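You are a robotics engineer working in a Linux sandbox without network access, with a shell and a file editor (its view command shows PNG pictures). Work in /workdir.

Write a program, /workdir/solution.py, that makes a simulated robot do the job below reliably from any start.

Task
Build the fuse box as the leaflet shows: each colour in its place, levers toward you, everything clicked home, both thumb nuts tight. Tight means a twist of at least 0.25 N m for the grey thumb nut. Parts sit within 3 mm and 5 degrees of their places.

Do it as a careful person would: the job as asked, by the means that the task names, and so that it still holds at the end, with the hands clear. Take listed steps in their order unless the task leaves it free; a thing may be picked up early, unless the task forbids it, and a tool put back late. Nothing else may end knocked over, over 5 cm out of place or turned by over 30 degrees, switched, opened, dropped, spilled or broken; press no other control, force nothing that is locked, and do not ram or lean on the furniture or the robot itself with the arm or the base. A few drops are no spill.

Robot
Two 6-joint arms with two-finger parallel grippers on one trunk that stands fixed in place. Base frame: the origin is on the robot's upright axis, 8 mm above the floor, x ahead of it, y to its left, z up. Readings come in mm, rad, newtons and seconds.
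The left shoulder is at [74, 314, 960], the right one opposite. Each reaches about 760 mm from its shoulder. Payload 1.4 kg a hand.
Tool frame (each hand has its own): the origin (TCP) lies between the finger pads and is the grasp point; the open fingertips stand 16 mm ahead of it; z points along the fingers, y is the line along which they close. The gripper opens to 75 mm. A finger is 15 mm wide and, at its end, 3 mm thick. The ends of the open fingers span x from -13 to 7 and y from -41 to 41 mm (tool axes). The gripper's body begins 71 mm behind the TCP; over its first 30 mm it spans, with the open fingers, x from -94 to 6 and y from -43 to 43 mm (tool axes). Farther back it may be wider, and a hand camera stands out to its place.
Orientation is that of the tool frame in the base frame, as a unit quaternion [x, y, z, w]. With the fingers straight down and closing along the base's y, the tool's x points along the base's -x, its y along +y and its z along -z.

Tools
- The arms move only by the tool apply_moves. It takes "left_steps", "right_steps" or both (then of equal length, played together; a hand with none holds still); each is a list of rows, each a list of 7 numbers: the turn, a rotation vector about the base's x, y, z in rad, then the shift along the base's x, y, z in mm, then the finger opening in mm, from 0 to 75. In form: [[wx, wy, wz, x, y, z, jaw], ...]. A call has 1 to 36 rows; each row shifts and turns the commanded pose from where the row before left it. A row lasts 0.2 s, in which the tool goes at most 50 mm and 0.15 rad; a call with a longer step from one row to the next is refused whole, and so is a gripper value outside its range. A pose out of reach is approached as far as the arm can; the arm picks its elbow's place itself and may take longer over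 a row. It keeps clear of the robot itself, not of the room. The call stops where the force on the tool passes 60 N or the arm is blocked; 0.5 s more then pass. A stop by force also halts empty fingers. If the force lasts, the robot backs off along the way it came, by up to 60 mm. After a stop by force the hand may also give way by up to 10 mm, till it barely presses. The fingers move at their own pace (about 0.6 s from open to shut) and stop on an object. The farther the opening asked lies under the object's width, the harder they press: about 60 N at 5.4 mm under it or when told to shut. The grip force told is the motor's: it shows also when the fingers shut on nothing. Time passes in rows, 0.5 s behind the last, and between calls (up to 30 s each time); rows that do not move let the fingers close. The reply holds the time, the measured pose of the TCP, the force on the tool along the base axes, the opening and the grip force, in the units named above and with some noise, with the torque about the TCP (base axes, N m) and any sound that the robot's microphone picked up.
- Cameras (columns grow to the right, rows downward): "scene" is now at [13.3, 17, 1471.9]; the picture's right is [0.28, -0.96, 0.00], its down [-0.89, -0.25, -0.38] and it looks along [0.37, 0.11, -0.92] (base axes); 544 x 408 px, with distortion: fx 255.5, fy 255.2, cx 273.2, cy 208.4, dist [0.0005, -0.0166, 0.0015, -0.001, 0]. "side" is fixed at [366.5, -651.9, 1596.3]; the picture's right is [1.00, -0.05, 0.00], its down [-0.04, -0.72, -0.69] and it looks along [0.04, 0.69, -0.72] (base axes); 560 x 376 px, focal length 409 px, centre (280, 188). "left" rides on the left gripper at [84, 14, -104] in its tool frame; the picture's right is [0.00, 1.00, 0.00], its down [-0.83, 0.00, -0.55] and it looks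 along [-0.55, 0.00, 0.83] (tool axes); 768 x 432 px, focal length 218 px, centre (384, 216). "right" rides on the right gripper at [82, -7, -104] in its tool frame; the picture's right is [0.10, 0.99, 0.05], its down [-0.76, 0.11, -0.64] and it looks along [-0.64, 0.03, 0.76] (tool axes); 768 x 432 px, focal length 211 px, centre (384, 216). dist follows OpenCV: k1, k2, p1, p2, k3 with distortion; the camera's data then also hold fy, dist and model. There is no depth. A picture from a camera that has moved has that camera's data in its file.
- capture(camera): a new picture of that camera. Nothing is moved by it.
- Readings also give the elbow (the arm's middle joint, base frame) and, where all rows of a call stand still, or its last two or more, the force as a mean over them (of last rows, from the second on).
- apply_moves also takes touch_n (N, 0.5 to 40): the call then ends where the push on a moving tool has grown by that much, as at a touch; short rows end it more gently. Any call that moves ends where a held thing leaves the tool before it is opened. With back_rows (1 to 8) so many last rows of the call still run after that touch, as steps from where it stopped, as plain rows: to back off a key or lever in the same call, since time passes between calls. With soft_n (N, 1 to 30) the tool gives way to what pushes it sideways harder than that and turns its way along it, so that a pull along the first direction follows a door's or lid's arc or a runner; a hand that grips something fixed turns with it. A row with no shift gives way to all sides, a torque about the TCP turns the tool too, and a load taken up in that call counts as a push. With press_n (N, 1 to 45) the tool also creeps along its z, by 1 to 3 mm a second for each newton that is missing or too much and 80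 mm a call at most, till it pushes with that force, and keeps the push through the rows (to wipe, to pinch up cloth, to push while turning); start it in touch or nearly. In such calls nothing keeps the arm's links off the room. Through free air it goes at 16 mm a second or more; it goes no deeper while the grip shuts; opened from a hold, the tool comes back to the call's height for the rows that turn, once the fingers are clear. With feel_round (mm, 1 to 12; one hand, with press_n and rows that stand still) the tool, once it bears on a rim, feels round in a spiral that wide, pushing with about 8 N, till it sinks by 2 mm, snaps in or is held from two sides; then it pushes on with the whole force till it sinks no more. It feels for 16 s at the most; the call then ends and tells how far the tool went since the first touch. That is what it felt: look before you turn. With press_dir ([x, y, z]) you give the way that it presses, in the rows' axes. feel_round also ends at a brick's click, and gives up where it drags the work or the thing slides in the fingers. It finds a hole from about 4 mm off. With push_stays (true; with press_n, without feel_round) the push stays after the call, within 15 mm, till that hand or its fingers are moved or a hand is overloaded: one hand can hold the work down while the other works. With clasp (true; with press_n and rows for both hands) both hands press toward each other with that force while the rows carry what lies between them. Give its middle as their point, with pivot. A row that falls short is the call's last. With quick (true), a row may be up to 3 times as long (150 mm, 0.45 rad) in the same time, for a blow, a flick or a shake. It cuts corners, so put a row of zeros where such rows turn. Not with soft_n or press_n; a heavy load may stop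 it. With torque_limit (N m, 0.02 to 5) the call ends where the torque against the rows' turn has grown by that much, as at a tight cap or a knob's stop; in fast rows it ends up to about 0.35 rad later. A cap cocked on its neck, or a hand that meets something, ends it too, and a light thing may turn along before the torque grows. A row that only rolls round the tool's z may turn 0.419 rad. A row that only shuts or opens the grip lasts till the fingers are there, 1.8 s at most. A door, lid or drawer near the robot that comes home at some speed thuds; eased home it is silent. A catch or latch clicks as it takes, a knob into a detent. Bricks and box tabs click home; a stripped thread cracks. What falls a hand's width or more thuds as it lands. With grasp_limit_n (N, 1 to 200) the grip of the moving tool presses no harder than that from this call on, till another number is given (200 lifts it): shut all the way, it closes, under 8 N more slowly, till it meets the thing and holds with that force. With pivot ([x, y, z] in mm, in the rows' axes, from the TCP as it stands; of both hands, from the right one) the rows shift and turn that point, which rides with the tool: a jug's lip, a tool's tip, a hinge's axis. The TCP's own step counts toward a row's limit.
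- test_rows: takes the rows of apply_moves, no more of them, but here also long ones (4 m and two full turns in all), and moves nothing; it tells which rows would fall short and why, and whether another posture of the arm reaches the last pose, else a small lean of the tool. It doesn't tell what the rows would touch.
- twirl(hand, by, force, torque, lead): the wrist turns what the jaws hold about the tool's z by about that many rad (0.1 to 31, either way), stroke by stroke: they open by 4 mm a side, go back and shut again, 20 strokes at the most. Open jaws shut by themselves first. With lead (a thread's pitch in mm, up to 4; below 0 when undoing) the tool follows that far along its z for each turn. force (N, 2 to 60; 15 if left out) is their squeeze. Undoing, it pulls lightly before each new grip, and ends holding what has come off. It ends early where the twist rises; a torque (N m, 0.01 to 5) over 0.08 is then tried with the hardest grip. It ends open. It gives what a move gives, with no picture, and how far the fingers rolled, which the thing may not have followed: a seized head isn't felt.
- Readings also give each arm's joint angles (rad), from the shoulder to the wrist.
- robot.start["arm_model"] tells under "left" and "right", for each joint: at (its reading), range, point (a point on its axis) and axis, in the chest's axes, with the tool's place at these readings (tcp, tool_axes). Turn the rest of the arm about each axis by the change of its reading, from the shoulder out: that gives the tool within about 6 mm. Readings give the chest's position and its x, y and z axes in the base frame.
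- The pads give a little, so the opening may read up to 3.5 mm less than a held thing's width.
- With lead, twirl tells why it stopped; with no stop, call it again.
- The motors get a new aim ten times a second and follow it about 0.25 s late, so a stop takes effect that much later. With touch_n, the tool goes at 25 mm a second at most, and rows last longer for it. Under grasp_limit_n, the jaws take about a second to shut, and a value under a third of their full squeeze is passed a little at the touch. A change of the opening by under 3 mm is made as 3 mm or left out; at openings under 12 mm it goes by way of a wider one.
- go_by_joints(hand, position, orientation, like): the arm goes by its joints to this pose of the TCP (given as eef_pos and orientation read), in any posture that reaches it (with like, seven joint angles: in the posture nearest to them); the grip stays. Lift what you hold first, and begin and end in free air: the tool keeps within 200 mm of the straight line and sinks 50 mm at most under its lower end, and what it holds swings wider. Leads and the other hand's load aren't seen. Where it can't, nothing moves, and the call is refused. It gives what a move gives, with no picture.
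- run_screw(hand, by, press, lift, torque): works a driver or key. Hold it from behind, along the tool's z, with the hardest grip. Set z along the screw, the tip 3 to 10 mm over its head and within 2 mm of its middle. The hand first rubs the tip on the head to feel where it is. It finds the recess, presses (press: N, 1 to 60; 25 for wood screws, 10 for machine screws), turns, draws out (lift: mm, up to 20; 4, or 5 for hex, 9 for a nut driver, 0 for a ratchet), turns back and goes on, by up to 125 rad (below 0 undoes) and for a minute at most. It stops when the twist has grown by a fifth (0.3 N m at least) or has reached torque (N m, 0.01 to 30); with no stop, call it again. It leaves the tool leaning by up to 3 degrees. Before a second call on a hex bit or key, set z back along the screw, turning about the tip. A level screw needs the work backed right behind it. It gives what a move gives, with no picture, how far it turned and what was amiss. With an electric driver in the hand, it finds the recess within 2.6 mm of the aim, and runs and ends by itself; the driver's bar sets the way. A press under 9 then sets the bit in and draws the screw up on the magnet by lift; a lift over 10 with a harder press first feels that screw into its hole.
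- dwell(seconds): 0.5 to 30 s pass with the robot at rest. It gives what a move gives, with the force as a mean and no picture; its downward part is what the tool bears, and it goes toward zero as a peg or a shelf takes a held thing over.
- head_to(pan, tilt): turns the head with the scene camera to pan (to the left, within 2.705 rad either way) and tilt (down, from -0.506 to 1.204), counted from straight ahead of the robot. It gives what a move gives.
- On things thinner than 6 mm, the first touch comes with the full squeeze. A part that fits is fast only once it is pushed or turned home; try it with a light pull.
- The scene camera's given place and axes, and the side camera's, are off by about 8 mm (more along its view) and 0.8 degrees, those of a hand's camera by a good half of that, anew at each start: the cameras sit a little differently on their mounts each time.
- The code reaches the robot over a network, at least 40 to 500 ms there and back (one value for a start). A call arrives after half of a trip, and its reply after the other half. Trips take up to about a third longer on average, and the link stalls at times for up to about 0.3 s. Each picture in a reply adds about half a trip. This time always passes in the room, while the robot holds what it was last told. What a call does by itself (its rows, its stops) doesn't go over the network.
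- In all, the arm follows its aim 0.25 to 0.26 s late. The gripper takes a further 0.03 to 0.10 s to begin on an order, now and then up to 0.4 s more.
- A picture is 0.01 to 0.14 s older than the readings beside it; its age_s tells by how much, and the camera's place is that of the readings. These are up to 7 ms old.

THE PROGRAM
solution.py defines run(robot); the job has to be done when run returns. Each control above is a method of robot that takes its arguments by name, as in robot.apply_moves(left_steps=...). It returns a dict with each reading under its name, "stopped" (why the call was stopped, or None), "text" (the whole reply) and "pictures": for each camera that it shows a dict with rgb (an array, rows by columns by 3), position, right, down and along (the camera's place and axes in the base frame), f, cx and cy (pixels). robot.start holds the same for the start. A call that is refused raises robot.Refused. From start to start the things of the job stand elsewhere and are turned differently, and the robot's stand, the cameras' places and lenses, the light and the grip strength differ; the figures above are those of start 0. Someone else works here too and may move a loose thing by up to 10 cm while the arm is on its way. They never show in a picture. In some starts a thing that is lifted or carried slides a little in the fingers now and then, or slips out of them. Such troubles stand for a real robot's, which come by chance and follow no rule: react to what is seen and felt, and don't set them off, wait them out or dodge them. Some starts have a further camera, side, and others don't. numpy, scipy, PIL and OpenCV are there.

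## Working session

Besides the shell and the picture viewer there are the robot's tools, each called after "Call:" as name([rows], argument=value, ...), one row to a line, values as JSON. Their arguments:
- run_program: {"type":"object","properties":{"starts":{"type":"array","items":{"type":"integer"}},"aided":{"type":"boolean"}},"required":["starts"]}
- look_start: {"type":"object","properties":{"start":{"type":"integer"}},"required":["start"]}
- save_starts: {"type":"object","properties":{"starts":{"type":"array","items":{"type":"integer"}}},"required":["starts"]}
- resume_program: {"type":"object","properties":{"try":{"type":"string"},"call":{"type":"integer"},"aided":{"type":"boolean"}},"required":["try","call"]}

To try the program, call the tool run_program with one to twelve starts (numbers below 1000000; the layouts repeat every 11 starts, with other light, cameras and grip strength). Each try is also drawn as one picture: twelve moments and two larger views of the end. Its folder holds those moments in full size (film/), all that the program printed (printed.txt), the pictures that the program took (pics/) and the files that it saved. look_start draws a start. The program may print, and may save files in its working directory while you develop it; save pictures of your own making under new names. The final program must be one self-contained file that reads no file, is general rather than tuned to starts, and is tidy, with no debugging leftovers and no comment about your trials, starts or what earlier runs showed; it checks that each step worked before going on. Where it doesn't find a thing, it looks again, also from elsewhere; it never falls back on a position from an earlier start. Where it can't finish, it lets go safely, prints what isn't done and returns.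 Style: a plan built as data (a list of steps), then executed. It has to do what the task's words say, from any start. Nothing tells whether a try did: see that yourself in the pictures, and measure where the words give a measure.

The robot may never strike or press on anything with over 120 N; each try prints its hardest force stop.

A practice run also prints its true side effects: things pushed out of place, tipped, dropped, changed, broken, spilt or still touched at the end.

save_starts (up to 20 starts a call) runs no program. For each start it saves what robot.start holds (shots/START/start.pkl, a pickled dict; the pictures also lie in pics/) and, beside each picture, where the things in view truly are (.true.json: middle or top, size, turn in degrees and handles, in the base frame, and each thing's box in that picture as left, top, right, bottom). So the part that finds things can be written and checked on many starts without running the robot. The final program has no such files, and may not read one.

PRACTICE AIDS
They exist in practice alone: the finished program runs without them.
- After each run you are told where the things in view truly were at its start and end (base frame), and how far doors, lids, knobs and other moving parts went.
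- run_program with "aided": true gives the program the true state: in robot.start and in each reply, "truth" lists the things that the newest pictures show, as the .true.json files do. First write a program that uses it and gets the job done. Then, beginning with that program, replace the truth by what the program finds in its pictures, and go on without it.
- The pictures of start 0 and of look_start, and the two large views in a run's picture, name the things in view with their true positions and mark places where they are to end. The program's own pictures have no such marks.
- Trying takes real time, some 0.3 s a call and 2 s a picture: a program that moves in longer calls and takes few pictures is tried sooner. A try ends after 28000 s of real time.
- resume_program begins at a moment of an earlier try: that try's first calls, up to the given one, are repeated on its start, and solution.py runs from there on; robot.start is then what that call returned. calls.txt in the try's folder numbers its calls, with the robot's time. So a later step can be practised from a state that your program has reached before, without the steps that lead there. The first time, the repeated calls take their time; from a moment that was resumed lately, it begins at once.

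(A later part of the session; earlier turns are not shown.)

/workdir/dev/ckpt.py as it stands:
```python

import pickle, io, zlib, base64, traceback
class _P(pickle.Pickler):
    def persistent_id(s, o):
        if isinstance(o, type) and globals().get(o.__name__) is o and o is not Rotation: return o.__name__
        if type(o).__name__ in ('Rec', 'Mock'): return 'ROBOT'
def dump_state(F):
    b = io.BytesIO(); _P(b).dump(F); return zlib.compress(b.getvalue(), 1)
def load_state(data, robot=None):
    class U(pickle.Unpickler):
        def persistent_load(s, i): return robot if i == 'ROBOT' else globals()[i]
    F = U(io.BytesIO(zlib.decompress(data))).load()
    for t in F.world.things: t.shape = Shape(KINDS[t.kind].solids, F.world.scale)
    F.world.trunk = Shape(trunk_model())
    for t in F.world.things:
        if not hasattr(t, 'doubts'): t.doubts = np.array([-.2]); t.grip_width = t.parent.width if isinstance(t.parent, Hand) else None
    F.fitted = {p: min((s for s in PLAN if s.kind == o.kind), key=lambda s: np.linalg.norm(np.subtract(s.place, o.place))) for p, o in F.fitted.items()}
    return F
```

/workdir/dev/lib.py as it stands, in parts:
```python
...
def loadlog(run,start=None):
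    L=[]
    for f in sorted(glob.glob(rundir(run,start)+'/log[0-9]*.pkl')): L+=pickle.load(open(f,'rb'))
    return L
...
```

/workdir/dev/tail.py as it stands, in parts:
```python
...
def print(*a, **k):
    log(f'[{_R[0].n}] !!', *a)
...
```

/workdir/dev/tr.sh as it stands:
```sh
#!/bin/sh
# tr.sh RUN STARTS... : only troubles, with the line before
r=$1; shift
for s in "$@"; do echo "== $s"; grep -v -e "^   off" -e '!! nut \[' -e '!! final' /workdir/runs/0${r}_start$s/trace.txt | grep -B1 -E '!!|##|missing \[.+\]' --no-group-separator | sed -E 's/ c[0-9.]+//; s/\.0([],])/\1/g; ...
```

Call:
run_program(starts=[33,37,41,43], aided=true)

```text
start 33: the program ran to its end; ended at 2246 s after 1383 calls; force stops 1, the hardest at 60 N; side effects: none; picture: runs/025_start33/film.png
truly, at the start (base frame, mm): cable grommet middle [435.0, -151.0, 750.0], turned 117.0 degrees; cable grommet middle [461.0, -268.0, 741.0], turned -26.0 degrees; brown comb busbar middle [597.0, 217.0, 753.0], turned 118.0 degrees; blue comb busbar middle [588.0, 359.0, 744.0], turned 92.0 degrees; fuse box cover middle [619.0, -78.0, 770.0], turned 101.0 degrees; green earth bar middle [427.0, -87.0, 747.0], turned 10.0 degrees; residual current switch middle [570.0, 560.0, 758.0], turned 60.0 degrees; twenty amp breaker middle [334.0, 525.0, 776.0], turned 100.0 degrees; sixteen amp breaker middle [385.0, 324.0, 776.0], turned 95.0 degrees; ten amp breaker middle [444.0, 520.0, 776.0], turned -90.0 degrees; sixteen amp breaker middle [354.0, 379.0, 776.0], turned -81.0 degrees; twenty amp breaker middle [457.0, 445.0, 776.0], turned -77.0 degrees; ten amp breaker middle [330.0, 482.0, 776.0], turned 88.0 degrees; sixteen amp breaker middle [469.0, 375.0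, 776.0], turned 102.0 degrees; two amp breaker middle [450.0, 409.0, 775.0], turned -73.0 degrees; night rate contactor middle [352.0, 430.0, 775.0], turned 106.0 degrees
truly, at the end (base frame, mm): cable grommet middle [540.0, 241.0, 757.0], turned 102.0 degrees; cable grommet middle [558.0, 156.0, 757.0], turned -79.0 degrees; brown comb busbar middle [432.0, 175.0, 796.0], turned 102.0 degrees; blue comb busbar middle [509.0, 191.0, 796.0], turned -78.0 degrees; fuse box cover middle [471.0, 184.0, 796.0], turned -78.0 degrees; green earth bar middle [411.0, 170.0, 768.0], turned 102.0 degrees; residual current switch middle [454.0, 259.0, 787.0], turned -79.0 degrees; twenty amp breaker middle [460.0, 234.0, 786.0], turned -79.0 degrees; sixteen amp breaker middle [470.0, 183.0, 786.0], turned -79.0 degrees; ten amp breaker middle [477.0, 148.0, 785.0], turned -77.0 degrees; sixteen amp breaker middle [463.0, 217.0, 786.0], turned -79.0 degrees; twenty amp breaker middle [474.0, 165.0, 787.0], turned -78.0 degrees; ten amp breaker middle [467.0, 200.0, 785.0], turned -79.0 degrees; sixteen amp breaker middle [481.0, 131.0, 786.0], turned -78.0 degrees; two amp breaker middle [484.0, 114.0, 785.0], turned -78.0 degrees; night rate contactor middle [488.0, 97.0, 784.0], turned -78.0 degrees
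failed nut 1370
calls 1384 cpu 214

start 37: the program ran to its end; ended at 1776 s after 1035 calls; force stops 0; side effects: none; picture: runs/025_start37/film.png
truly, at the start (base frame, mm): cable grommet middle [471.0, -320.0, 762.0], turned 45.0 degrees; cable grommet middle [336.0, -155.0, 753.0], turned -12.0 degrees; brown comb busbar middle [644.0, 41.0, 767.0], turned -82.0 degrees; blue comb busbar middle [693.0, 48.0, 767.0], turned -82.0 degrees; fuse box cover middle [655.0, -222.0, 782.0], turned 104.0 degrees; green earth bar middle [483.0, -197.0, 761.0], turned 83.0 degrees; residual current switch middle [647.0, 361.0, 770.0], turned 117.0 degrees; twenty amp breaker middle [536.0, 300.0, 788.0], turned 72.0 degrees; sixteen amp breaker middle [436.0, 228.0, 788.0], turned -65.0 degrees; ten amp breaker middle [538.0, 208.0, 787.0], turned -85.0 degrees; sixteen amp breaker middle [439.0, 174.0, 788.0], turned 111.0 degrees; twenty amp breaker middle [397.0, 378.0, 788.0], turned -17.0 degrees; ten amp breaker middle [412.0, 291.0, 787.0], turned 138.0 degrees; sixteen amp breaker middle [556.0, 242.0, 788.0], turned 88.0 degrees; two amp breaker middle [508.0, 347.0, 787.0], turned -92.0 degrees; night rate contactor middle [534.0, 417.0, 762.0], turned 150.0 degrees
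truly, at the end (base frame, mm): cable grommet middle [605.0, -8.0, 769.0], turned 98.0 degrees; cable grommet middle [593.0, 77.0, 769.0], turned 98.0 degrees; brown comb busbar middle [483.0, 18.0, 807.0], turned -82.0 degrees; blue comb busbar middle [560.0, 29.0, 807.0], turned -82.0 degrees; fuse box cover middle [345.0, -390.0, 774.0], turned -53.0 degrees; green earth bar middle [462.0, 15.0, 780.0], turned 98.0 degrees; residual current switch middle [510.0, 100.0, 798.0], turned -83.0 degrees; twenty amp breaker middle [524.0, 7.0, 798.0], turned -81.0 degrees; sixteen amp breaker middle [516.0, 58.0, 797.0], turned -81.0 degrees; ten amp breaker middle [519.0, 41.0, 797.0], turned -81.0 degrees; sixteen amp breaker middle [521.0, 24.0, 797.0], turned -82.0 degrees; twenty amp breaker middle [514.0, 74.0, 798.0], turned -81.0 degrees; ten amp breaker middle [526.0, -10.0, 797.0], turned -81.0 degrees; sixteen amp breaker middle [529.0, -27.0, 797.0], turned -81.0 degrees; two amp breaker middle [531.0, -44.0, 796.0], turned -81.0 degrees; night rate contactor middle [534.0, -61.0, 796.0], turned -82.0 degrees
failed cover 1021
calls 1036 cpu 166

start 41: the program ran to its end; ended at 917 s after 548 calls; force stops 0; side effects: none; picture: runs/025_start41/film.png
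truly, at the start (base frame, mm): cable grommet middle [409.0, -84.0, 762.0], turned -88.0 degrees; cable grommet middle [382.0, -141.0, 759.0], turned 174.0 degrees; brown comb busbar middle [595.0, 280.0, 763.0], turned -97.0 degrees; blue comb busbar middle [644.0, 245.0, 768.0], turned -84.0 degrees; fuse box cover middle [601.0, -93.0, 783.0], turned -86.0 degrees; green earth bar middle [397.0, 6.0, 759.0], turned -89.0 degrees; residual current switch middle [462.0, 648.0, 771.0], turned 119.0 degrees; twenty amp breaker middle [514.0, 451.0, 789.0], turned -73.0 degrees; sixteen amp breaker middle [388.0, 408.0, 789.0], turned -92.0 degrees; ten amp breaker middle [360.0, 593.0, 788.0], turned -102.0 degrees; sixteen amp breaker middle [385.0, 495.0, 789.0], turned -100.0 degrees; twenty amp breaker middle [486.0, 503.0, 789.0], turned -84.0 degrees; ten amp breaker middle [376.0, 447.0, 788.0], turned 96.0 degrees; sixteen amp breaker middle [365.0, 544.0, 789.0], turned -80.0 degrees; two amp breaker middle [518.0, 398.0, 788.0], turned 109.0 degrees; night rate contactor middle [499.0, 556.0, 787.0], turned -89.0 degrees
truly, at the end (base frame, mm): cable grommet middle [522.0, 276.0, 770.0], turned -93.0 degrees; cable grommet middle [517.0, 187.0, 770.0], turned 87.0 degrees; brown comb busbar middle [595.0, 280.0, 763.0], turned -97.0 degrees; blue comb busbar middle [644.0, 245.0, 768.0], turned -84.0 degrees; fuse box cover middle [601.0, -93.0, 783.0], turned -86.0 degrees; green earth bar middle [377.0, 240.0, 781.0], turned 87.0 degrees; residual current switch middle [443.0, 316.0, 799.0], turned -94.0 degrees; twenty amp breaker middle [269.0, 214.0, 753.0], turned -85.0 degrees; sixteen amp breaker middle [388.0, 408.0, 789.0], turned -92.0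 degrees; ten amp breaker middle [360.0, 593.0, 788.0], turned -102.0 degrees; sixteen amp breaker middle [385.0, 495.0, 789.0], turned -100.0 degrees; twenty amp breaker middle [447.0, 240.0, 776.0], turned 146.0 degrees; ten amp breaker middle [376.0, 446.0, 788.0], turned 96.0 degrees; sixteen amp breaker middle [365.0, 544.0, 789.0], turned -80.0 degrees; two amp breaker middle [518.0, 398.0, 788.0], turned 109.0 degrees; night rate contactor middle [499.0, 555.0, 787.0], turned -89.0 degrees
failed red 534
calls 549 cpu 120

start 43: the program ran to its end; ended at 1240 s after 802 calls; force stops 0; side effects: none; picture: runs/025_start43/film.png
truly, at the start (base frame, mm): cable grommet middle [419.0, -306.0, 756.0], turned -95.0 degrees; cable grommet middle [391.0, -174.0, 753.0], turned -150.0 degrees; brown comb busbar middle [634.0, 53.0, 757.0], turned 78.0 degrees; blue comb busbar middle [686.0, 35.0, 761.0], turned -87.0 degrees; fuse box cover middle [628.0, -257.0, 777.0], turned 93.0 degrees; green earth bar middle [440.0, -174.0, 755.0], turned -76.0 degrees; residual current switch middle [634.0, 414.0, 765.0], turned -96.0 degrees; twenty amp breaker middle [411.0, 396.0, 783.0], turned -89.0 degrees; sixteen amp breaker middle [526.0, 360.0, 783.0], turned 72.0 degrees; ten amp breaker middle [427.0, 313.0, 782.0], turned -97.0 degrees; sixteen amp breaker middle [565.0, 247.0, 783.0], turned -69.0 degrees; twenty amp breaker middle [565.0, 308.0, 783.0], turned -72.0 degrees; ten amp breaker middle [413.0, 361.0, 782.0], turned 89.0 degrees; sixteen amp breaker middle [553.0, 197.0, 783.0], turned -97.0 degrees; two amp breaker middle [428.0, 253.0, 782.0], turned 93.0 degrees; night rate contactor middle [446.0, 204.0, 781.0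], turned -57.0 degrees
truly, at the end (base frame, mm): cable grommet middle [550.0, 68.0, 764.0], turned -88.0 degrees; cable grommet middle [547.0, 157.0, 764.0], turned -87.0 degrees; brown comb busbar middle [632.0, 74.0, 750.0], turned 66.0 degrees; blue comb busbar middle [677.0, 57.0, 761.0], turned -87.0 degrees; fuse box cover middle [616.0, -235.0, 777.0], turned 93.0 degrees; green earth bar middle [404.0, 106.0, 775.0], turned -87.0 degrees; residual current switch middle [463.0, 189.0, 794.0], turned -87.0 degrees; twenty amp breaker middle [464.0, 162.0, 793.0], turned -87.0 degrees; sixteen amp breaker middle [464.0, 144.0, 793.0], turned -87.0 degrees; ten amp breaker middle [468.0, 73.0, 792.0], turned -87.0 degrees; sixteen amp breaker middle [466.0, 108.0, 793.0], turned -86.0 degrees; twenty amp breaker middle [467.0, 91.0, 793.0], turned -87.0 degrees; ten amp breaker middle [465.0, 126.0, 792.0], turned -87.0 degrees; sixteen amp breaker middle [318.0, 212.0, 747.0], turned -85.0 degrees; two amp breaker middle [421.0, 278.0, 782.0], turned 93.0 degrees; night rate contactor middle [434.0, 245.0, 781.0], turned -85.0 degrees
failed blue 786
calls 803 cpu 127
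```

```bash
cd /workdir; dev/tr.sh 25 33 37 41 43
```

```text
== 33
[97] grommet pick r at[0,0,8] yy z[-0.3,0,-1] sk0 lean15
[103] !! fingers do not get round the grommet
[260] switch lay [310,200]
[261] !! stopped in row 35 (left hand): the arm was blocked (forearm on something outside)
[799] brown busbar pick l at[47,0,10] yy z[-0.3,0,-1] sk0 lean16
[801] !! brown busbar is not where it was
[1035] cover pick l at[-114,-12,50] yx z[0,-0,-1] sk0 lean0
[1050] !! stopped in row 1 (left hand): the force on the tool passed its limit at 60 N (the readings are from 
[1063] cover fit
[1065] !! cover has slid in the fingers
[1256] nut fit
[1296] !! nut is not where it was
[1296] nut pick l at[0,0,12] yy z[-0.4,0,-0.9] sk0 lean24
[1298] !! stopped in row 15 (left hand): the arm was blocked (hand on something outside)
[1298] nut pick l at[0,0,12] yy z[0.3,0,-0.9] sk0 lean20
[1300] !! left arm fell short
[1316] nut fit
[1325] !! nut cannot be lined up
[1325] nut fit
[1334] !! nut cannot be lined up
[1334] nut fit
[1343] !! nut cannot be lined up
[1343] nut fit
[1352] !! nut cannot be lined up
[1352] nut fit
[1361] !! nut cannot be lined up
[1361] nut fit
[1370] !! nut cannot be lined up
## failed nut 1370
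[1370] nut lay [350,1]
## calls 1384 cpu 214
== 37
[115] earth bar pick r at[0,0,9] yy z[-0.3,0,-1] sk0 lean15
[117] !! earth bar is not where it was
[950] cover fit
[957] !! cover cannot be lined up
[957] cover fit
[965] !! cover cannot be lined up
[965] cover fit
[973] !! cover cannot be lined up
[973] cover fit
[981] !! cover cannot be lined up
[981] cover fit
[989] !! cover cannot be lined up
[989] cover fit
[997] !! cover cannot be lined up
[997] cover fit
[1005] !! cover cannot be lined up
[1005] cover fit
[1013] !! cover cannot be lined up
[1013] cover fit
[1021] !! cover cannot be lined up
## failed cover 1021
[1021] cover lay [330,-400]
## calls 1036 cpu 166
== 41
[249] switch pick l at[0,0,54] yy z[-0.7,0,-0.7] sk0 lean45
[258] !! fingers do not get round the switch
[258] switch pick l at[12,0,54] yy z[-0.6,0,-0.8] sk0 lean53
[260] !! switch is not where it was
[316] red fit
[427] !! stopped in row 3 (left hand): the held thing left the tool
[427] red pick l at[6,0,54] yy z[-0.3,0,-1] sk0 lean13
[429] !! red is not where it was
[441] red fit
[453] !! red cannot be lined up
[453] red fit
[468] !! red cannot be lined up
[468] red fit
[481] !! red cannot be lined up
[481] red fit
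[493] !! red cannot be lined up
[493] red fit
[506] !! red cannot be lined up
[506] red fit
[520] !! red cannot be lined up
[520] red fit
[534] !! red cannot be lined up
## failed red 534
[534] red lay [275,186]
## calls 549 cpu 120
== 43
[201] switch fit
[208] !! switch cannot be lined up
[593] blue fit
[642] !! left arm fell short
[642] blue fit
[644] !! left arm fell short
[644] blue fit
[665] !! blue cannot be lined up
[665] blue fit
[684] !! blue cannot be lined up
[684] blue fit
[705] !! blue cannot be lined up
[705] blue fit
[722] !! blue cannot be lined up
[722] blue fit
[743] !! blue cannot be lined up
[743] blue fit
[764] !! blue cannot be lined up
[764] blue fit
[786] !! blue cannot be lined up
## failed blue 786
[786] blue lay [312,186]
## calls 803 cpu 127
```

```bash
cd /workdir; ./q "
L=loadlog(25,37); tcalls(L,950,966,'cover')
L=loadlog(25,43); tcalls(L,201,209,'residual')
L=loadlog(25,33); tcalls(L,1316,1326,'nut')
"
```

```text
 | [80,433,76]F[6,4,-3]
951 capr est[5.5,-10.0,91.8][-1.8,-1.7,0.5] 1165/0.58 true[512.0,17.0,849.0] y-81 t3 b0.56 | [288,-438,-68]F[-4,-1,1]
953 capl est[5.8,-9.9,91.7][-1.8,-1.7,0.5] 1059/0.39 true[512.0,17.0,848.0] y-81 t3 b0.34
954 capr est[5.8,-9.9,91.6][-1.8,-1.8,0.5] 1159/0.56 true[512.0,17.0,848.0] y-81 t3 b0.58
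955 capl est[6.0,-9.9,91.4][-1.8,-1.8,0.5] 1051/0.40 true[512.0,17.0,848.0] y-81 t3 b0.34
956 capr est[5.8,-9.9,91.6][-1.8,-1.8,0.5] 1160/0.56 true[512.0,17.0,848.0] y-81 t3 b0.58 | [-287,439,68]F[2,3,1] | [3,0,0]F[-3,-1,-5]
959 capr est[5.8,-5.8,94.2][-0.8,-1.6,0.4] 1175/0.50 true[516.0,18.0,851.0] y-81 t2 b0.58 | [291,-438,-66]F[-1,0,1]
961 capl est[6.3,-5.5,93.8][-0.9,-1.8,0.3] 1083/0.40 true[516.0,17.0,851.0] y-81 t2 b0.36
962 capr est[6.1,-5.6,94.1][-0.8,-1.7,0.4] 1178/0.48 true[516.0,17.0,851.0] y-81 t2 b0.56
963 capl est[6.3,-5.4,93.9][-0.8,-1.8,0.4] 1077/0.39 true[516.0,17.0,851.0] y-81 t2 b0.36
964 capr est[6.1,-5.6,94.0][-0.8,-1.7,0.4] 1184/0.51 true[516.0,17.0,851.0] y-81 t2 b0.58 | [-291,438,66]F[0,0,0] | [0,0,0]F[-4,-2,-5]
 | [125,321,81]F[1,1,0]
202 capr est[-70.0,-6.1,65.2][-0.8,-2.3,-0.2] 174/0.42 true[488.0,93.0,815.0] y-87 t3 b0.51 | [199,-356,-105]F[1,0,1]
204 capl est[-69.9,-6.5,65.4][-0.8,-2.4,-0.2] 208/0.36 true[488.0,93.0,815.0] y-87 t3 b0.52
205 capr est[-70.1,-6.1,65.1][-0.7,-2.3,-0.2] 170/0.42 true[488.0,93.0,815.0] y-87 t3 b0.48
206 capl est[-70.0,-6.1,65.1][-0.6,-2.3,-0.2] 208/0.35 true[488.0,93.0,815.0] y-87 t3 b0.49
207 capr est[-70.0,-6.2,65.1][-0.6,-2.3,-0.2] 169/0.43 true[488.0,93.0,815.0] y-87 t3 b0.50 | [-202,352,104]F[0,1,0] | [3,2,4]F[-3,-1,-2]
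 | [-64,-155,82]F[4,0,-1]hardest press of base, trunk or arm so far: 55 N
1317 capl est[-108.4,53.7,97.1][-0.3,0.5,74.9] 66/0.29 b0.57 | [2,0,0]F[2,0,1]hardest press of base, trunk or arm so far: 55 N | [0,0,-6]F[1,-1,9]hardest press of base, trunk or arm so far: 55 N | [241,664,-134]F[-3,-3,1]hardest press of base, trunk or arm so far: 55 N
1321 capr est[-108.7,56.9,95.7][-0.1,-0.4,75.1] 21/0.38 b0.07
1322 capl est[-108.3,57.0,96.5][-0.2,-0.2,75.2] 66/0.31 b0.57
1323 capr est[-108.4,56.8,96.5][-0.3,-0.2,75.2] 16/0.36 b0.07
1324 capl est[-108.3,56.8,96.6][-0.3,-0.1,75.2] 65/0.33 b0.52 | [-241,-663,136]F[1,-2,0]hardest press of base, trunk or arm so far: 55 N | [-1,0,4]F[5,0,0]hardest press of base, trunk or arm so far: 55 N
```

```bash
cd /workdir; ./q "
L=loadlog(25,43); tcalls(L,593,666,'sixteen')
"; grep -B3 -A3 "\[593\]" runs/025_start43/trace.txt
```

```text
 | [-57,-230,83]F[-1,0,1]
594 capl est[53.6,-6.4,123.2][-0.1,-1.1,-0.3] 184/0.30 true[496.0,-31.0,874.0] y-87 t1 b0.47 | [-2,1,0]F[3,-1,0] | [-1,0,2]F[6,-4,0] | [1,0,1]F[-5,3,-2] | [2,-1,-9]F[-4,2,-1] | [1,-1,-1]F[-6,4,-2] | [0,1,0]F[-4,3,-1] | [4,-3,-15]F[-7,4,-2] | [1,0,-1]F[-6,5,-2] | [1,-1,-13]F[7,-4,0] | [0,-1,-15]F[2,-2,-1] | [0,0,-2]F[-2,2,-1] | [0,0,-17]F[2,-1,0] | [160,468,-139]F[-3,-2,2]
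608 capr est[57.1,0.6,54.1][0.1,-0.2,0.3] 98/0.34 true[504.0,-33.0,804.0] y-86 t0 b0.44
609 capl est[56.7,0.8,53.7][0.1,-0.4,0.3] 153/0.45 true[504.0,-33.0,804.0] y-86 t0 b0.50 | [-1,2,-3]F[2,-1,0]
611 capr est[54.8,-0.1,49.2][-0.1,-0.1,-0.1] 94/0.39 true[502.0,-32.0,799.0] y-87 t0 b0.43
612 capl est[55.1,-0.8,49.2][-0.2,-0.1,-0.1] 143/0.49 true[502.0,-32.0,799.0] y-87 t0 b0.50 | [0,1,1]F[3,-3,-1] | [0,0,1]F[-2,0,-3] | [0,0,1]F[2,-2,0] | [0,1,-1]F[4,-3,-1] | [0,0,0]F[-2,1,-1] | [0,0,-4]F[3,-2,0] | [0,0,-4]F[1,0,2] | [0,0,-1]F[3,-2,2] | [0,0,-1]F[7,-4,5] | [0,0,-1]F[7,-4,6]
623 capr est[54.3,-0.3,43.5][-0.1,-0.2,-0.1] 90/0.36 true[503.0,-30.0,794.0] y-87 t0 b0.45
624 capl est[53.9,0.0,43.7][0.0,-0.2,-0.0] 131/0.41 true[503.0,-30.0,794.0] y-87 t0 b0.53 | [-160,-468,139]F[-1,0,-1] | [0,4,-7]F[3,-2,10] | [-1,4,-7]F[-4,3,13] | [-5,5,-8]F[-4,3,18] | [-5,6,-7]F[-2,1,22] | [-5,4,-7]F[-3,1,23] | [-6,3,-6]F[2,-1,27] | [-3,4,-6]F[-1,0,27] | [-4,4,-6]F[-5,2,32] | [-7,4,-6]F[-3,1,37] | [-5,4,-6]F[-5,2,41] | [-7,4,-6]F[3,-4,43] | [-3,2,-5]F[2,-9,33] | [-8,-6,-4]F[0,-5,22] | [0,0,0]F[3,-7,23] w43.2 | [18,10,50]F[1,-4,-2] | [0,0,0]F[1,-4,-2] w43.2 | [27,-38,112]F[-2,1,0] | [0,0,0]F[-1,1,0] w43.2 | [4,-14,-2]F[0,0,0]
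645 capl est[51.6,-8.8,119.9][-0.2,0.0,0.2] 211/0.01 true[493.0,-7.0,900.0] y-79 t76 b0.03 | [1,0,0]F[-5,3,-2] | [0,1,-1]F[4,-3,0] | [0,0,1]F[-6,3,-2] | [1,-2,-5]F[-5,4,-2] | [1,-1,-1]F[-5,4,-1] | [0,1,1]F[5,-3,1] | [6,-4,-13]F[-6,3,-3] | [-3,2,-2]F[7,-4,0] | [1,-1,1]F[-10,6,-2] | [1,0,-17]F[3,-2,-1] | [2,-1,1]F[-4,3,-1] | [0,1,-17]F[7,-4,0] | [0,-1,0]F[-4,3,-1] | [0,0,-16]F[6,-3,8] | [160,468,-136]F[-1,-2,1]
661 capr est[57.6,1.2,56.7][0.4,-0.2,0.2] 99/0.09 true[502.0,-13.0,840.0] y-74 t80 b0.03
662 capl est[57.6,1.5,56.4][0.5,-0.1,0.2] 167/0.00 true[502.0,-13.0,840.0] y-74 t80 b0.01
663 capr est[57.6,1.5,56.4][0.5,-0.1,0.2] 100/0.09 true[502.0,-13.0,840.0] y-74 t80 b0.02
664 capl est[57.6,1.5,56.4][0.5,-0.1,0.2] 167/0.00 true[502.0,-13.0,840.0] y-74 t80 b0.01 | [-161,-469,135]F[1,-2,0] | [-9,6,68]F[1,-1,-1]
[533] yellow fit c0.0
   off [-0.1,-0.2,0.4] [-0.1,0.3,0.3] sup 0.54 base [0.3,1.7,0.2] [-0.2,0.1,-0.2]
[577] blue pick c5.1 l at[5,0,66] yy z[0.5,0.0,-0.9] sk0 lean30
[593] blue fit c0.0
[642] !! blue: the left arm fell short
[642] blue fit c1.6
[644] !! blue: the left arm fell short
```

```bash
cd /workdir; ./q "
L=loadlog(25,43); calls(L,622,644)
for r,s,n in ((25,37,957),(25,37,965),(25,43,208),(25,43,593)):
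    F=ck(r,s,n-1)
    for h in F.hands: print(h.side, gap(h.aim,h.reached)[:3].round(1), np.degrees(gap(h.aim,h.reached)[3:]).round(1),np.degrees(joints(h.side,h.reached)[0]-joints(h.side,h.aim)[0]).round(1))
" | cut -c1-200; ./q "
L=loadlog(25,43)
for e in L:
    if 622<=e['n']<=644 and 'left_steps' in e['kw']: r=e['r']; print(e['n'],np.degrees(r['left_joint angles']).round(1)[[0,1,3,4,5,6]],r['left_ft_torque'],np.degrees(np.array(e['kw']['left_steps'])[:,:3].sum(0)).round(1))
"
```

```text
622 l 3 [0.0, -0.0, -0.8]  -> [502.6, -37.0, 835.4] F [7, -4, 6] w 43.0 
623 cap r  | blue [54.4, -0.3, 7.9] [-0.1, -0.2, -0.1] 90 0.36 base 0.45
624 cap l  | blue [54.1, 0.1, 8.1] [0.0, -0.2, -0.0] 131 0.41 base 0.53
625 r 35 [-160.1, -468.4, 138.9]  -> [248.6, -529.1, 971.4] F [-1, 0, -1] w 14.6 
626 l 4 [-0.4, 3.9, -6.5]  -> [502.8, -35.9, 834.4] F [3, -2, 10] w 43.0 
627 l 4 [-1.3, 3.6, -6.5]  -> [502.2, -35.7, 832.9] F [-4, 3, 13] w 43.0 
628 l 5 [-4.9, 5.2, -7.6]  -> [502.1, -36.4, 831.2] F [-4, 3, 18] w 43.0 
629 l 5 [-4.7, 5.6, -7.3]  -> [501.8, -36.7, 829.4] F [-2, 1, 22] w 43.0 
630 l 4 [-4.9, 4.1, -6.7]  -> [500.7, -40.0, 825.6] F [-3, 1, 23] w 43.0 
631 l 4 [-5.9, 3.2, -6.5]  -> [499.6, -40.9, 822.3] F [2, -1, 27] w 43.0 
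632 l 4 [-2.5, 4.2, -6.1]  -> [498.4, -40.1, 818.1] F [-1, 0, 27] w 43.0 
633 l 4 [-4.3, 4.2, -6.1]  -> [498.6, -41.0, 816.5] F [-5, 2, 32] w 43.2 
634 l 4 [-6.9, 3.8, -6.1]  -> [497.5, -41.4, 814.9] F [-3, 1, 37] w 43.2 
635 l 4 [-5.4, 4.4, -5.8]  -> [496.8, -43.0, 812.9] F [-5, 2, 41] w 43.2 
636 l 4 [-6.6, 4.4, -5.6]  -> [496.8, -44.7, 810.9] F [3, -4, 43] w 43.2 
637 l 4 [-3.1, 2.0, -5.1]  -> [498.1, -57.2, 802.4] F [2, -9, 33] w 43.4 
638 l 5 [-8.1, -5.9, -4.1]  -> [485.0, -46.8, 782.7] F [0, -5, 22] w 43.4 
639 l 3 [0.0, 0.0, 0.0]  -> [484.8, -46.9, 782.7] F [3, -7, 23] w 43.2 
640 l 9 [18.2, 10.5, 49.9]  -> [468.0, 2.4, 802.0] F [1, -4, -2] w 43.2 
641 l 3 [0.0, 0.0, 0.0]  -> [468.0, 2.5, 802.0] F [1, -4, -2] w 43.2 
642 l 10 [26.7, -37.7, 111.6]  -> [490.5, -21.0, 915.7] F [-2, 1, 0] w 43.2 
643 l 3 [0.0, 0.0, 0.0]  -> [490.5, -21.0, 915.7] F [-1, 1, 0] w 43.2 
644 l 5 [4.2, -14.2, -2.1]  -> [493.1, -34.8, 911.8] F [0, 0, 0] w 43.2 
left [ 0.4  0.8 -0.6] [ 0.2  0.  -0.1] [ 0.1  0.3 -0.6  0.7 -0.1  0.4]
right [-3.9 -5.2 -5.7] [-1.7  1.   0.3] [ 0.   0.4  0.3  0.9  1.1 -0.5]
left [ 0.8  0.2 -0.7] [ 0.1 -0.1 -0.3] [ 0.   0.5 -0.8  0.6 -0.   0.5]
right [-3.6 -5.8 -4. ] [-1.8  0.7  0.1] [ 0.  -0.   0.8  0.6  1.3 -0.5]
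left [ 0.4  1.1 -0.5] [ 0.4 -0.1 -0.1] [ 0.   0.   0.  -0.1 -0.3  0.3]
right [-2.3 -3.8 -1.6] [-1.4  0.6 -0.7] [ 0.1 -0.5  0.3  1.4  1.1  0.1]
left [-0.1  0.2 -1.4] [ 0.1  0.  -0. ] [ 0.   0.1  0.1 -0.1 -0.1  0. ]
right [0.  1.1 0.4] [-0.2  0.1  0.1] [ 0.2 -0.2  0.2 -0.   0.2  0.1]
622 [ 33.9  58.2  52.2  48.4  67.4 -49.3] [0.16, 0.09, 0.01] [ 0.  0. -0.]
626 [ 33.7  58.4  52.2  48.4  67.2 -49.3] [0.16, 0.17, 0.01] [1.2 0.1 0.3]
627 [ 33.8  58.2  52.8  47.8  67.5 -49.2] [0.11, 0.26, 0.06] [1.1 0.3 0.2]
628 [ 33.8  58.4  52.7  47.8  67.3 -48.9] [0.12, 0.22, -0.02] [1.5 1.2 0.3]
629 [ 33.7  58.5  53.2  47.2  67.  -48.8] [0.14, 0.24, 0.04] [1.6 1.1 0.3]
630 [ 33.9  59.1  52.8  47.   66.6 -48.6] [0.1, 0.16, 0.0] [1.2 1.2 0.2]
631 [ 34.   59.1  53.7  46.   66.1 -48.3] [0.16, 0.53, -0.08] [0.9 1.4 0.1]
632 [ 33.9  59.4  54.1  45.7  66.1 -48.2] [0.08, 0.5, -0.03] [1.2 0.5 0.1]
633 [ 33.9  59.8  53.6  45.9  65.9 -48.2] [0.1, 0.03, 0.07] [1.2 1.  0.1]
634 [ 34.   59.7  54.3  45.2  65.7 -48.1] [0.12, 0.34, 0.0] [1.1 1.6 0.2]
635 [ 34.1  59.8  54.6  44.7  65.5 -47.9] [0.14, 0.26, 0.02] [1.2 1.2 0.1]
636 [ 34.2  59.5  55.7  43.2  65.3 -47.8] [0.19, 0.26, 0.05] [1.2 1.4 0.2]
637 [ 34.6  61.   55.5  40.2  63.5 -47.9] [0.33, 0.36, 0.17] [ 0.6  0.6 -0. ]
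638 [ 34.8  62.4  56.2  42.6  64.3 -48.6] [-0.07, -0.26, 0.14] [-1.4  1.9 -0.2]
639 [ 34.8  62.4  56.3  42.6  64.3 -48.6] [-0.15, -0.3, 0.13] [0. 0. 0.]
640 [ 33.8  59.8  54.6  56.7  71.9 -49.1] [-0.04, -0.04, -0.18] [ 1.2 -4.1  1.4]
641 [ 33.8  59.8  54.6  56.8  71.9 -49.1] [-0.11, -0.01, -0.17] [0. 0. 0.]
642 [ 33.9  56.7  35.9  69.   70.  -48.2] [-0.02, -0.01, 0.01] [-10.2  -7.9  -1.5]
643 [ 33.9  56.7  35.9  69.   70.  -48.2] [0.02, -0.01, -0.01] [0. 0. 0.]
644 [ 34.3  55.6  39.6  63.8  67.8 -48.8] [0.02, 0.05, 0.06] [-3.2 -1.4 -1.8]
```

```bash
cd /workdir; cat > dev/presses.py <<'EOF'
def presses(run,st):
    L=loadlog(run,st); out=[]; cur=None
    for e in L:
        if e['name']!='apply_moves': continue
        kw,r=e['kw'],e['r']; h='left' if 'left_steps' in kw else 'right'; F=np.array(r.get(h+'_mean force',r[h+'_wrist_force'])); p=np.array(r[h+'_eef_pos']); dz=np.array(kw[h+'_steps'])[:,5].sum()
        snap=any(w in r['text'].partition('heard')[2] for w in ('snap','click'))
        if dz<0 and (F[2]>8 or snap):
            if cur is None: cur=dict(n=e['n'],p=p,f0=F[2],f=0,w=r[h+'_gripper_width'],snap=False,h=h)
            cur['f']=max(cur['f'],F[2]); cur['d']=p-cur['p']; cur['snap']|=snap
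        elif cur:
            if cur['f']>20 or cur['snap']: out.append(f"{cur['n']}{cur['h'][0]}{'T' if cur['w']<1 else 'H'}{cur['f']:.0f}{'*' if cur['snap'] else '?'}z{-cur['d'][2]:.0f}a{np.linalg.norm(cur['d'][:2]):.0f}")
            cur=None
    print(st,' '.join(out))
EOF
echo "exec(open('/workdir/dev/presses.py').read())" >> dev/lib.py; ./q "
for s in (33,37,41,43): presses(25,s)
for s in (23,24,27,28,29,31): presses(19,s)
"
```

```text
33 101rH21?z-0a0 239lH16*z1a1 304lH35*z8a5 355lH29*z5a3 405lH29*z5a3 460lH30*z5a3 517lH26*z5a3 565lH30*z9a5 634lH26*z8a5 690lH29*z10a6 737lH35*z10a6 790lH24*z3a1 1163lH50?z9a5 1194lH48?z9a5 1220lH47?z9a4 1242lT9*z-0a0 1289rT20?z2a1
37 157rH20*z3a1 227rH38*z17a7 281lH30*z11a5 330lH32*z12a6 376lH32*z13a7 445rH32*z14a7 500lH31*z13a6 579rH36*z16a7 659rH33*z14a6 735rH32*z13a6 819rH11*z-0a0
41 169lH52?z8a6 198lH48?z8a6 224lH49?z8a6 243lT20*z2a1 299lH10*z-0a0 343lH49?z10a5 372lH50?z11a6 401lH47?z10a6 419lH24?z16a27
43 152rH3*z-0a0 238rH31?z17a7 257lT34*z12a6 311lH27*z7a4 365lH30*z12a5 418lH26*z7a3 465lH29*z13a7 513lH26*z9a4 566lH27*z12a5 626lH43?z52a21
23 182lH19*z1a1 272lH13*z2a0 322lH17*z2a0 364lH19*z3a2 406lH14*z2a1 456lH15*z2a2 505lH14*z1a1 550lH14*z2a1 594lH15*z2a0 638lH21*z3a1 717rH35*z19a7 983lH51?z8a5 1012lH47?z9a5 1038lH47?z8a5 1059lT27*z4a2
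24 192lH32*z9a7 272rH27*z13a4 319lH10*z-0a0 363lH48?z12a5 389lH13*z-0a0 443lH47?z13a4 474lH10*z-0a0 531lH48?z13a4 563lH13*z-0a0 642lH47?z15a4 674lH5*z-0a0 743rH11*z-0a0 792lH12*z-0a0 837lH7*z-0a0 928rH30*z14a6 1241lH48?z11a5 1265lH51?z11a5 1290lH47?z11a5 1361rT20?z2a2 1589rT21?z2a1 1597lT20?z-0a0
27 130rT21?z2a1 308rH26*z4a2 482lH7*z-0a0 524rH9*z-0a0 564rH7*z-0a0 613rH12*z-0a0 678rH4*z-0a0 744rH2*z-0a0 830rH24?z-0a0 853rH45?z11a6 879rH44?z10a7 903rH44?z10a6 925rT49?z12a6 976rH10*z-0a0 1080rH9*z-0a0 1164rH34*z10a5 1518rH5*z-0a0
28 254rH4*z-0a0 331lH12*z-0a0 395lH7*z-0a0 450lH7*z-0a0 532rH13*z-0a0 578rH8*z-0a0 652lH24?z-0a0
29 190lH14*z2a1 260rH13*z-0a0 333rH26*z6a3 405rH28*z12a6 449rH26*z6a4 520rH24*z4a2 590rH22*z3a2 662rH22*z3a2 738rH27*z10a5 812rH27*z9a6 885rH32*z11a6 1077rH48?z12a6 1106rH47?z13a6 1138rH49?z12a6 1159lT51*z15a7
31 226lH28*z4a1 309lH33?z10a4 330lT33*z9a5 377lH47?z12a5 410lH33*z10a4 469lH47?z11a5 500lH29*z6a4 544lH49?z12a5 574lH33*z10a5 624lH32*z10a5 673lH22*z4a2 728lH28*z6a3 819lH31*z8a3 897rH24*z5a2 982rH28*z14a6 1397lH22*z2a0
```

```bash
cd /workdir; grep -A1 -E "\[(1[0-9][0-9]|30[0-9]|31[0-9])\]" runs/025_start41/trace.txt | tail -12;  ./q "
L=loadlog(25,41); tcalls(L,325,427,'twenty',('residual',(-78.3,0,6.2+35.6)))
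" | sed -E 's/ b0\.[0-9]+//' | cut -c1-520
```

```text
[116] earth bar pick c18.2 r at[-41,-3,8] yz z[0.3,1.0,0.0] sk0 lean15
[129] earth bar hand_over c0.0 l at[15,0,7] yy z[0.0,0.0,-1.0] sk0.0 lean41
[149] earth bar fit c0.5
   off [-0.6,-0.3,1.8] [-1.6,0.5,-0.2] sup 0.44 base [-0.2,0.3,0.0] [-0.2,-0.0,0.0]
--
[305] red pick c2.6 l at[7,0,58] yy z[-0.3,0.0,-1.0] sk0 lean15
[316] red fit c0.0
[427] !! red: stopped in row 3 (left hand): the held thing left the tool

325 capl est[-49.7,0.3,53.7][0.2,0.3,-0.4] 227/0.25 true[-48.3,0.2,53.5] y-84 t2 | [0,3,-3]F[0,-1,-1] | [0,1,0]F[0,-1,-1]
328 capr est[-53.0,0.4,50.2][0.0,0.3,0.1] 76/0.20 true[-50.4,-0.6,49.5] y-83 t2
329 capl est[-52.1,0.2,49.8][0.2,0.2,-0.2] 227/0.25 true[-50.4,-0.6,49.5] y-83 t2 | [0,0,0]F[-2,-1,-3] | [2,0,2]F[-2,0,-1] | [-1,0,-1]F[-3,1,-2] | [-1,0,0]F[1,1,-2] | [0,0,0]F[-1,0,-2] | [0,0,0]F[-2,0,-1] | [0,0,-4]F[0,0,0] | [0,0,-4]F[0,0,0] | [0,0,-3]F[-3,0,4] | [0,0,-1]F[3,0,7]
340 capr est[-54.7,0.3,43.5][-0.0,2.3,0.5] 58/0.18 true[-52.4,-0.3,43.5] y-83 t2
341 capl est[-54.3,0.6,43.6][0.1,2.0,-0.3] 229/0.23 true[-52.4,-0.3,43.5] y-83 t2 | [-135,-699,79]F[2,-3,1] | [-1,0,-4]F[5,-1,13] | [1,-1,-3]F[0,0,17] | [-2,1,-4]F[3,0,24] | [-1,0,-4]F[-4,1,27] | [-4,1,-4]F[4,0,29] | [0,0,-3]F[1,1,35] | [-2,1,-4]F[3,0,40] | [-1,0,-4]F[8,-1,49] | [8,-3,29]F[-4,1,4] | [0,0,11]F[1,0,-2]
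353 capl est[-53.1,1.1,48.7][0.2,0.7,-0.2] 227/0.24 true[-51.3,0.5,48.5] y-83 t3 | [135,701,-85]F[-2,-3,0]
355 capr est[-53.1,0.9,49.0][0.1,0.9,-0.1] 73/0.17 true[-51.3,0.5,48.5] y-83 t3
356 capl est[-53.2,1.1,48.5][0.2,0.5,-0.2] 226/0.24 true[-51.3,0.5,48.5] y-83 t3 | [-1,0,1]F[2,0,-1] | [0,-1,0]F[4,-1,-1] | [0,-1,0]F[0,0,-1]
360 capr est[-53.1,-0.7,50.6][0.0,-0.1,-0.0] 75/0.17 true[-50.5,-1.6,50.5] y-83 t3
361 capl est[-52.2,-0.6,50.5][0.1,-0.3,-0.4] 227/0.25 true[-50.5,-1.6,50.5] y-83 t3 | [0,0,0]F[0,0,-2] | [1,0,0]F[-3,0,-1] | [0,0,-1]F[1,0,-1] | [0,0,-4]F[-2,0,-1] | [0,0,-4]F[1,0,3] | [0,0,-1]F[3,0,3] | [0,0,-1]F[3,-1,6]
369 capr est[-52.3,0.0,43.5][-0.2,0.6,0.8] 60/0.23 true[-50.4,-0.6,43.5] y-82 t3
370 capl est[-52.1,0.5,43.9][0.1,0.0,0.4] 232/0.26 true[-50.4,-0.6,43.5] y-82 t3 | [-135,-702,84]F[2,-3,1] | [-1,0,-4]F[2,0,12] | [-1,0,-4]F[-2,0,16] | [-3,0,-4]F[-1,0,22] | [-2,1,-4]F[-4,1,26] | [-4,1,-4]F[1,0,28] | [-2,0,-4]F[0,0,33] | [-2,1,-4]F[0,0,39] | [-2,1,-4]F[-6,1,42] | [-5,1,-4]F[-4,1,50] | [21,-5,34]F[-5,0,4] | [0,0,10]F[0,0,-3]
383 capl est[-51.7,-0.3,48.4][-0.4,-1.0,0.5] 223/0.24 true[-50.4,-0.6,48.5] y-82 t4 | [134,702,-84]F[-3,-4,0]
385 capr est[-51.9,-0.5,48.6][-0.5,-0.8,0.6] 76/0.22 true[-50.4,-0.6,48.5] y-82 t4
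386 capl est[-51.8,-0.3,48.3][-0.4,-1.1,0.5] 224/0.26 true[-50.4,-0.6,48.5] y-82 t4 | [0,-1,1]F[0,1,-3]
388 capr est[-52.5,0.3,50.1][0.1,0.4,-0.1] 69/0.22 true[-51.3,0.5,49.5] y-83 t3
389 capl est[-53.0,0.6,50.1][0.2,0.2,0.0] 227/0.24 true[-51.3,0.5,49.5] y-83 t3 | [0,-1,0]F[0,1,-3] | [0,-1,0]F[-1,1,-2] | [0,0,0]F[3,0,-2] | [0,0,-4]F[-2,0,0] | [0,0,-4]F[2,0,1] | [0,0,-2]F[0,0,4] | [0,0,-1]F[1,0,5] | [0,0,-1]F[0,0,7]
398 capr est[-52.2,0.4,43.6][-0.0,1.0,0.7] 61/0.25 true[-50.3,0.4,43.5] y-83 t3
399 capl est[-51.5,0.8,44.0][0.3,0.5,0.2] 224/0.24 true[-50.3,0.4,43.5] y-83 t3 | [-134,-701,85]F[0,0,-1] | [-2,0,-4]F[-2,1,11] | [-3,3,-4]F[-1,1,17] | [-2,2,-4]F[4,0,22] | [0,1,-4]F[0,0,27] | [-2,1,-4]F[4,1,30] | [0,2,-3]F[5,-1,35] | [1,0,-3]F[4,0,39] | [0,0,-4]F[7,0,47] | [9,-7,29]F[0,0,8] | [0,0,4]F[-4,1,-1] | [0,0,0]F[-1,0,0] w52.2 | [0,0,10]F[0,2,-1] | [0,0,13]F[-1,1,-1]
414 capl | [0,0,0]F[-2,1,0] w6.1 | [-4,7,8]F[1,0,-1]
417 capl | [-1,2,-2]F[-3,1,-2] | [0,0,-11]F[2,-1,10] | [-1,-4,-5]F[2,-1,13] | [-1,-4,-5]F[2,-3,17] | [-2,-6,-5]F[-1,-1,23] | [-3,-4,-4]F[-1,-4,24] | [-3,-9,-5]F[1,-5,23] | [-3,-10,-4]F[-1,1,2]stopped in row 3 (left hand): the held thing left the tool; the comman | [10,35,26]F[2,0,-1] | [-2,-10,9]F[-5,2,0]
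```

```bash
cd /workdir; ./q "
L=loadlog(25,41); at(L,[308,315,340,341,414,417],r=75,size=260,cols=4,model=True,items=[(L,n,p) for n,p in ((310,None),(315,None),(340,[441,288,810]),(341,None),(414,None),(417,None))])
"
```

```text
(no output)
```

View /workdir/v/a.png

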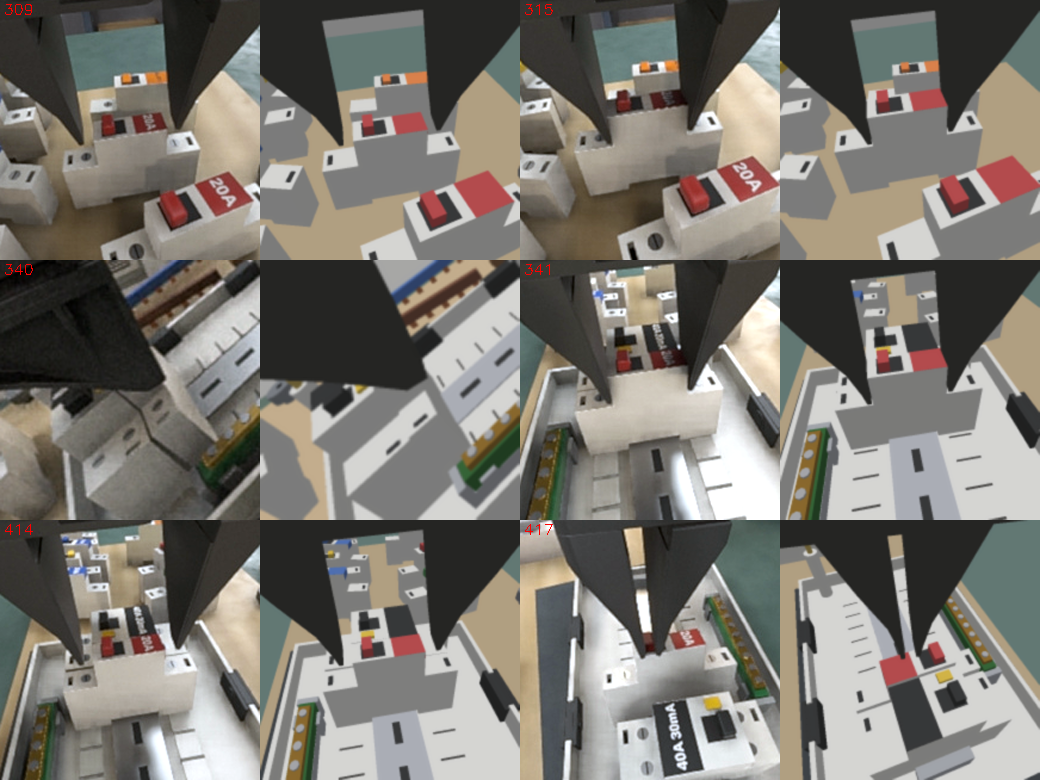

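```bash
cd /workdir; ./q "
L=loadlog(25,41)
for e in L:
    if 305<=e['n']<=317 or 408<=e['n']<=417:
        r=e['r']
        if e['name']=='capture':
            t=min((t for t in r['truth'] if 'twenty' in t['name']),key=lambda t:np.linalg.norm(t['centre']-e['hands']['left'][0][:3,3])); T=min((T for k,T,*_ in e['things'] if k=='red'),key=lambda T:np.linalg.norm(T[:3,3]-t['centre']))
            H=e['hands']['left'][0]
            print(e['n'],t['centre'],t['yaw'],t['tilt'],'est',apply(T,[0,0,35]).round(1),np.degrees(np.arctan2(T[1,0],T[0,0])).round(1),'hand y',np.degrees(np.arctan2(H[1,1],H[0,1])).round(1),apply(inv(T)@H,[0,0,TIP]).round(1))
        else: print(e['n'],r['left_gripper_width'],r['left_grasp_force'],r['left_ft_torque'],np.degrees(r['left_joint angles'][4:]).round(1))
at(L,[311,315,414],r=38,size=340,cols=3)
"
```

```text
305 52.2 0.0 [-0.03, 0.0, -0.03] [ 59.6 104.2  74.7]
306 [486.0, 503.0, 789.0] -84.0 0 est [477.1 507.4 786.1] -83.5 hand y -174.4 [ 8.4  2.  80.1]
307 52.2 0.0 [-0.04, -0.03, 0.01] [ 57.4 105.2  75.7]
308 52.2 0.0 [-0.02, 0.02, 0.0] [ 57.4 105.2  75.7]
309 [486.0, 503.0, 789.0] -84.0 0 est [477.1 507.3 786.1] -83.5 hand y -173.4 [ 7.3 -0.7 69. ]
310 52.2 0.0 [-0.04, 0.02, -0.05] [ 54.1 105.2  75.7]
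311 [486.0, 503.0, 789.0] -84.0 0 est [477.1 507.3 786.1] -83.5 hand y -173.4 [ 6.9  0.3 51.2]
312 43.2 54.2 [0.01, -0.05, 0.02] [ 54.6 105.5  75.7]
313 43.2 54.1 [0.01, -0.05, 0.04] [ 55.  105.5  75.7]
314 43.2 53.8 [0.01, -0.07, 0.04] [ 56.6 105.5  75.6]
315 [486.0, 503.0, 797.0] -84.0 0 est [476.6 508.1 793.8] -83.8 hand y -173.6 [ 7.1 -0.1 50.9]
316 43.2 53.8 [0.02, 0.02, -0.01] [ 69.  103.5 105.7]
317 [455.0, 274.0, 877.0] -84.0 1 est [447.9 278.9 873.9] -83.7 hand y -173.5 [ 6.9 -0.1 51. ]
408 43.2 53.8 [-0.14, 1.68, 0.01] [ 52.2 102.5 106. ]
409 43.2 54.0 [0.02, -0.1, -0.01] [ 52.7 102.1 106.3]
410 43.2 54.0 [-0.02, -0.05, 0.0] [ 53.  102.1 106.3]
411 52.2 0.0 [0.0, -0.02, 0.0] [ 53.  102.1 106.3]
412 52.2 0.1 [0.03, -0.06, 0.0] [ 54.8 102.1 106.3]
413 52.2 0.1 [0.04, 0.0, 0.01] [ 57.4 102.1 106.3]
414 [454.0, 274.0, 800.0] -83.0 4 est [447.2 279.2 796.7] -82.8 hand y -172.1 [ 8.9  0.2 72.3]
415 6.1 54.0 [0.05, 0.06, 0.02] [ 58.2 102.1 106.2]
416 6.1 54.1 [-0.03, 0.01, 0.0] [ 54.1  90.  -78.3]
417 [447.0, 276.0, 809.0] 88.0 15 est [447.2 279.2 796.6] -82.8 hand y -2.7 [ 2.4  4.3 78.5]
```

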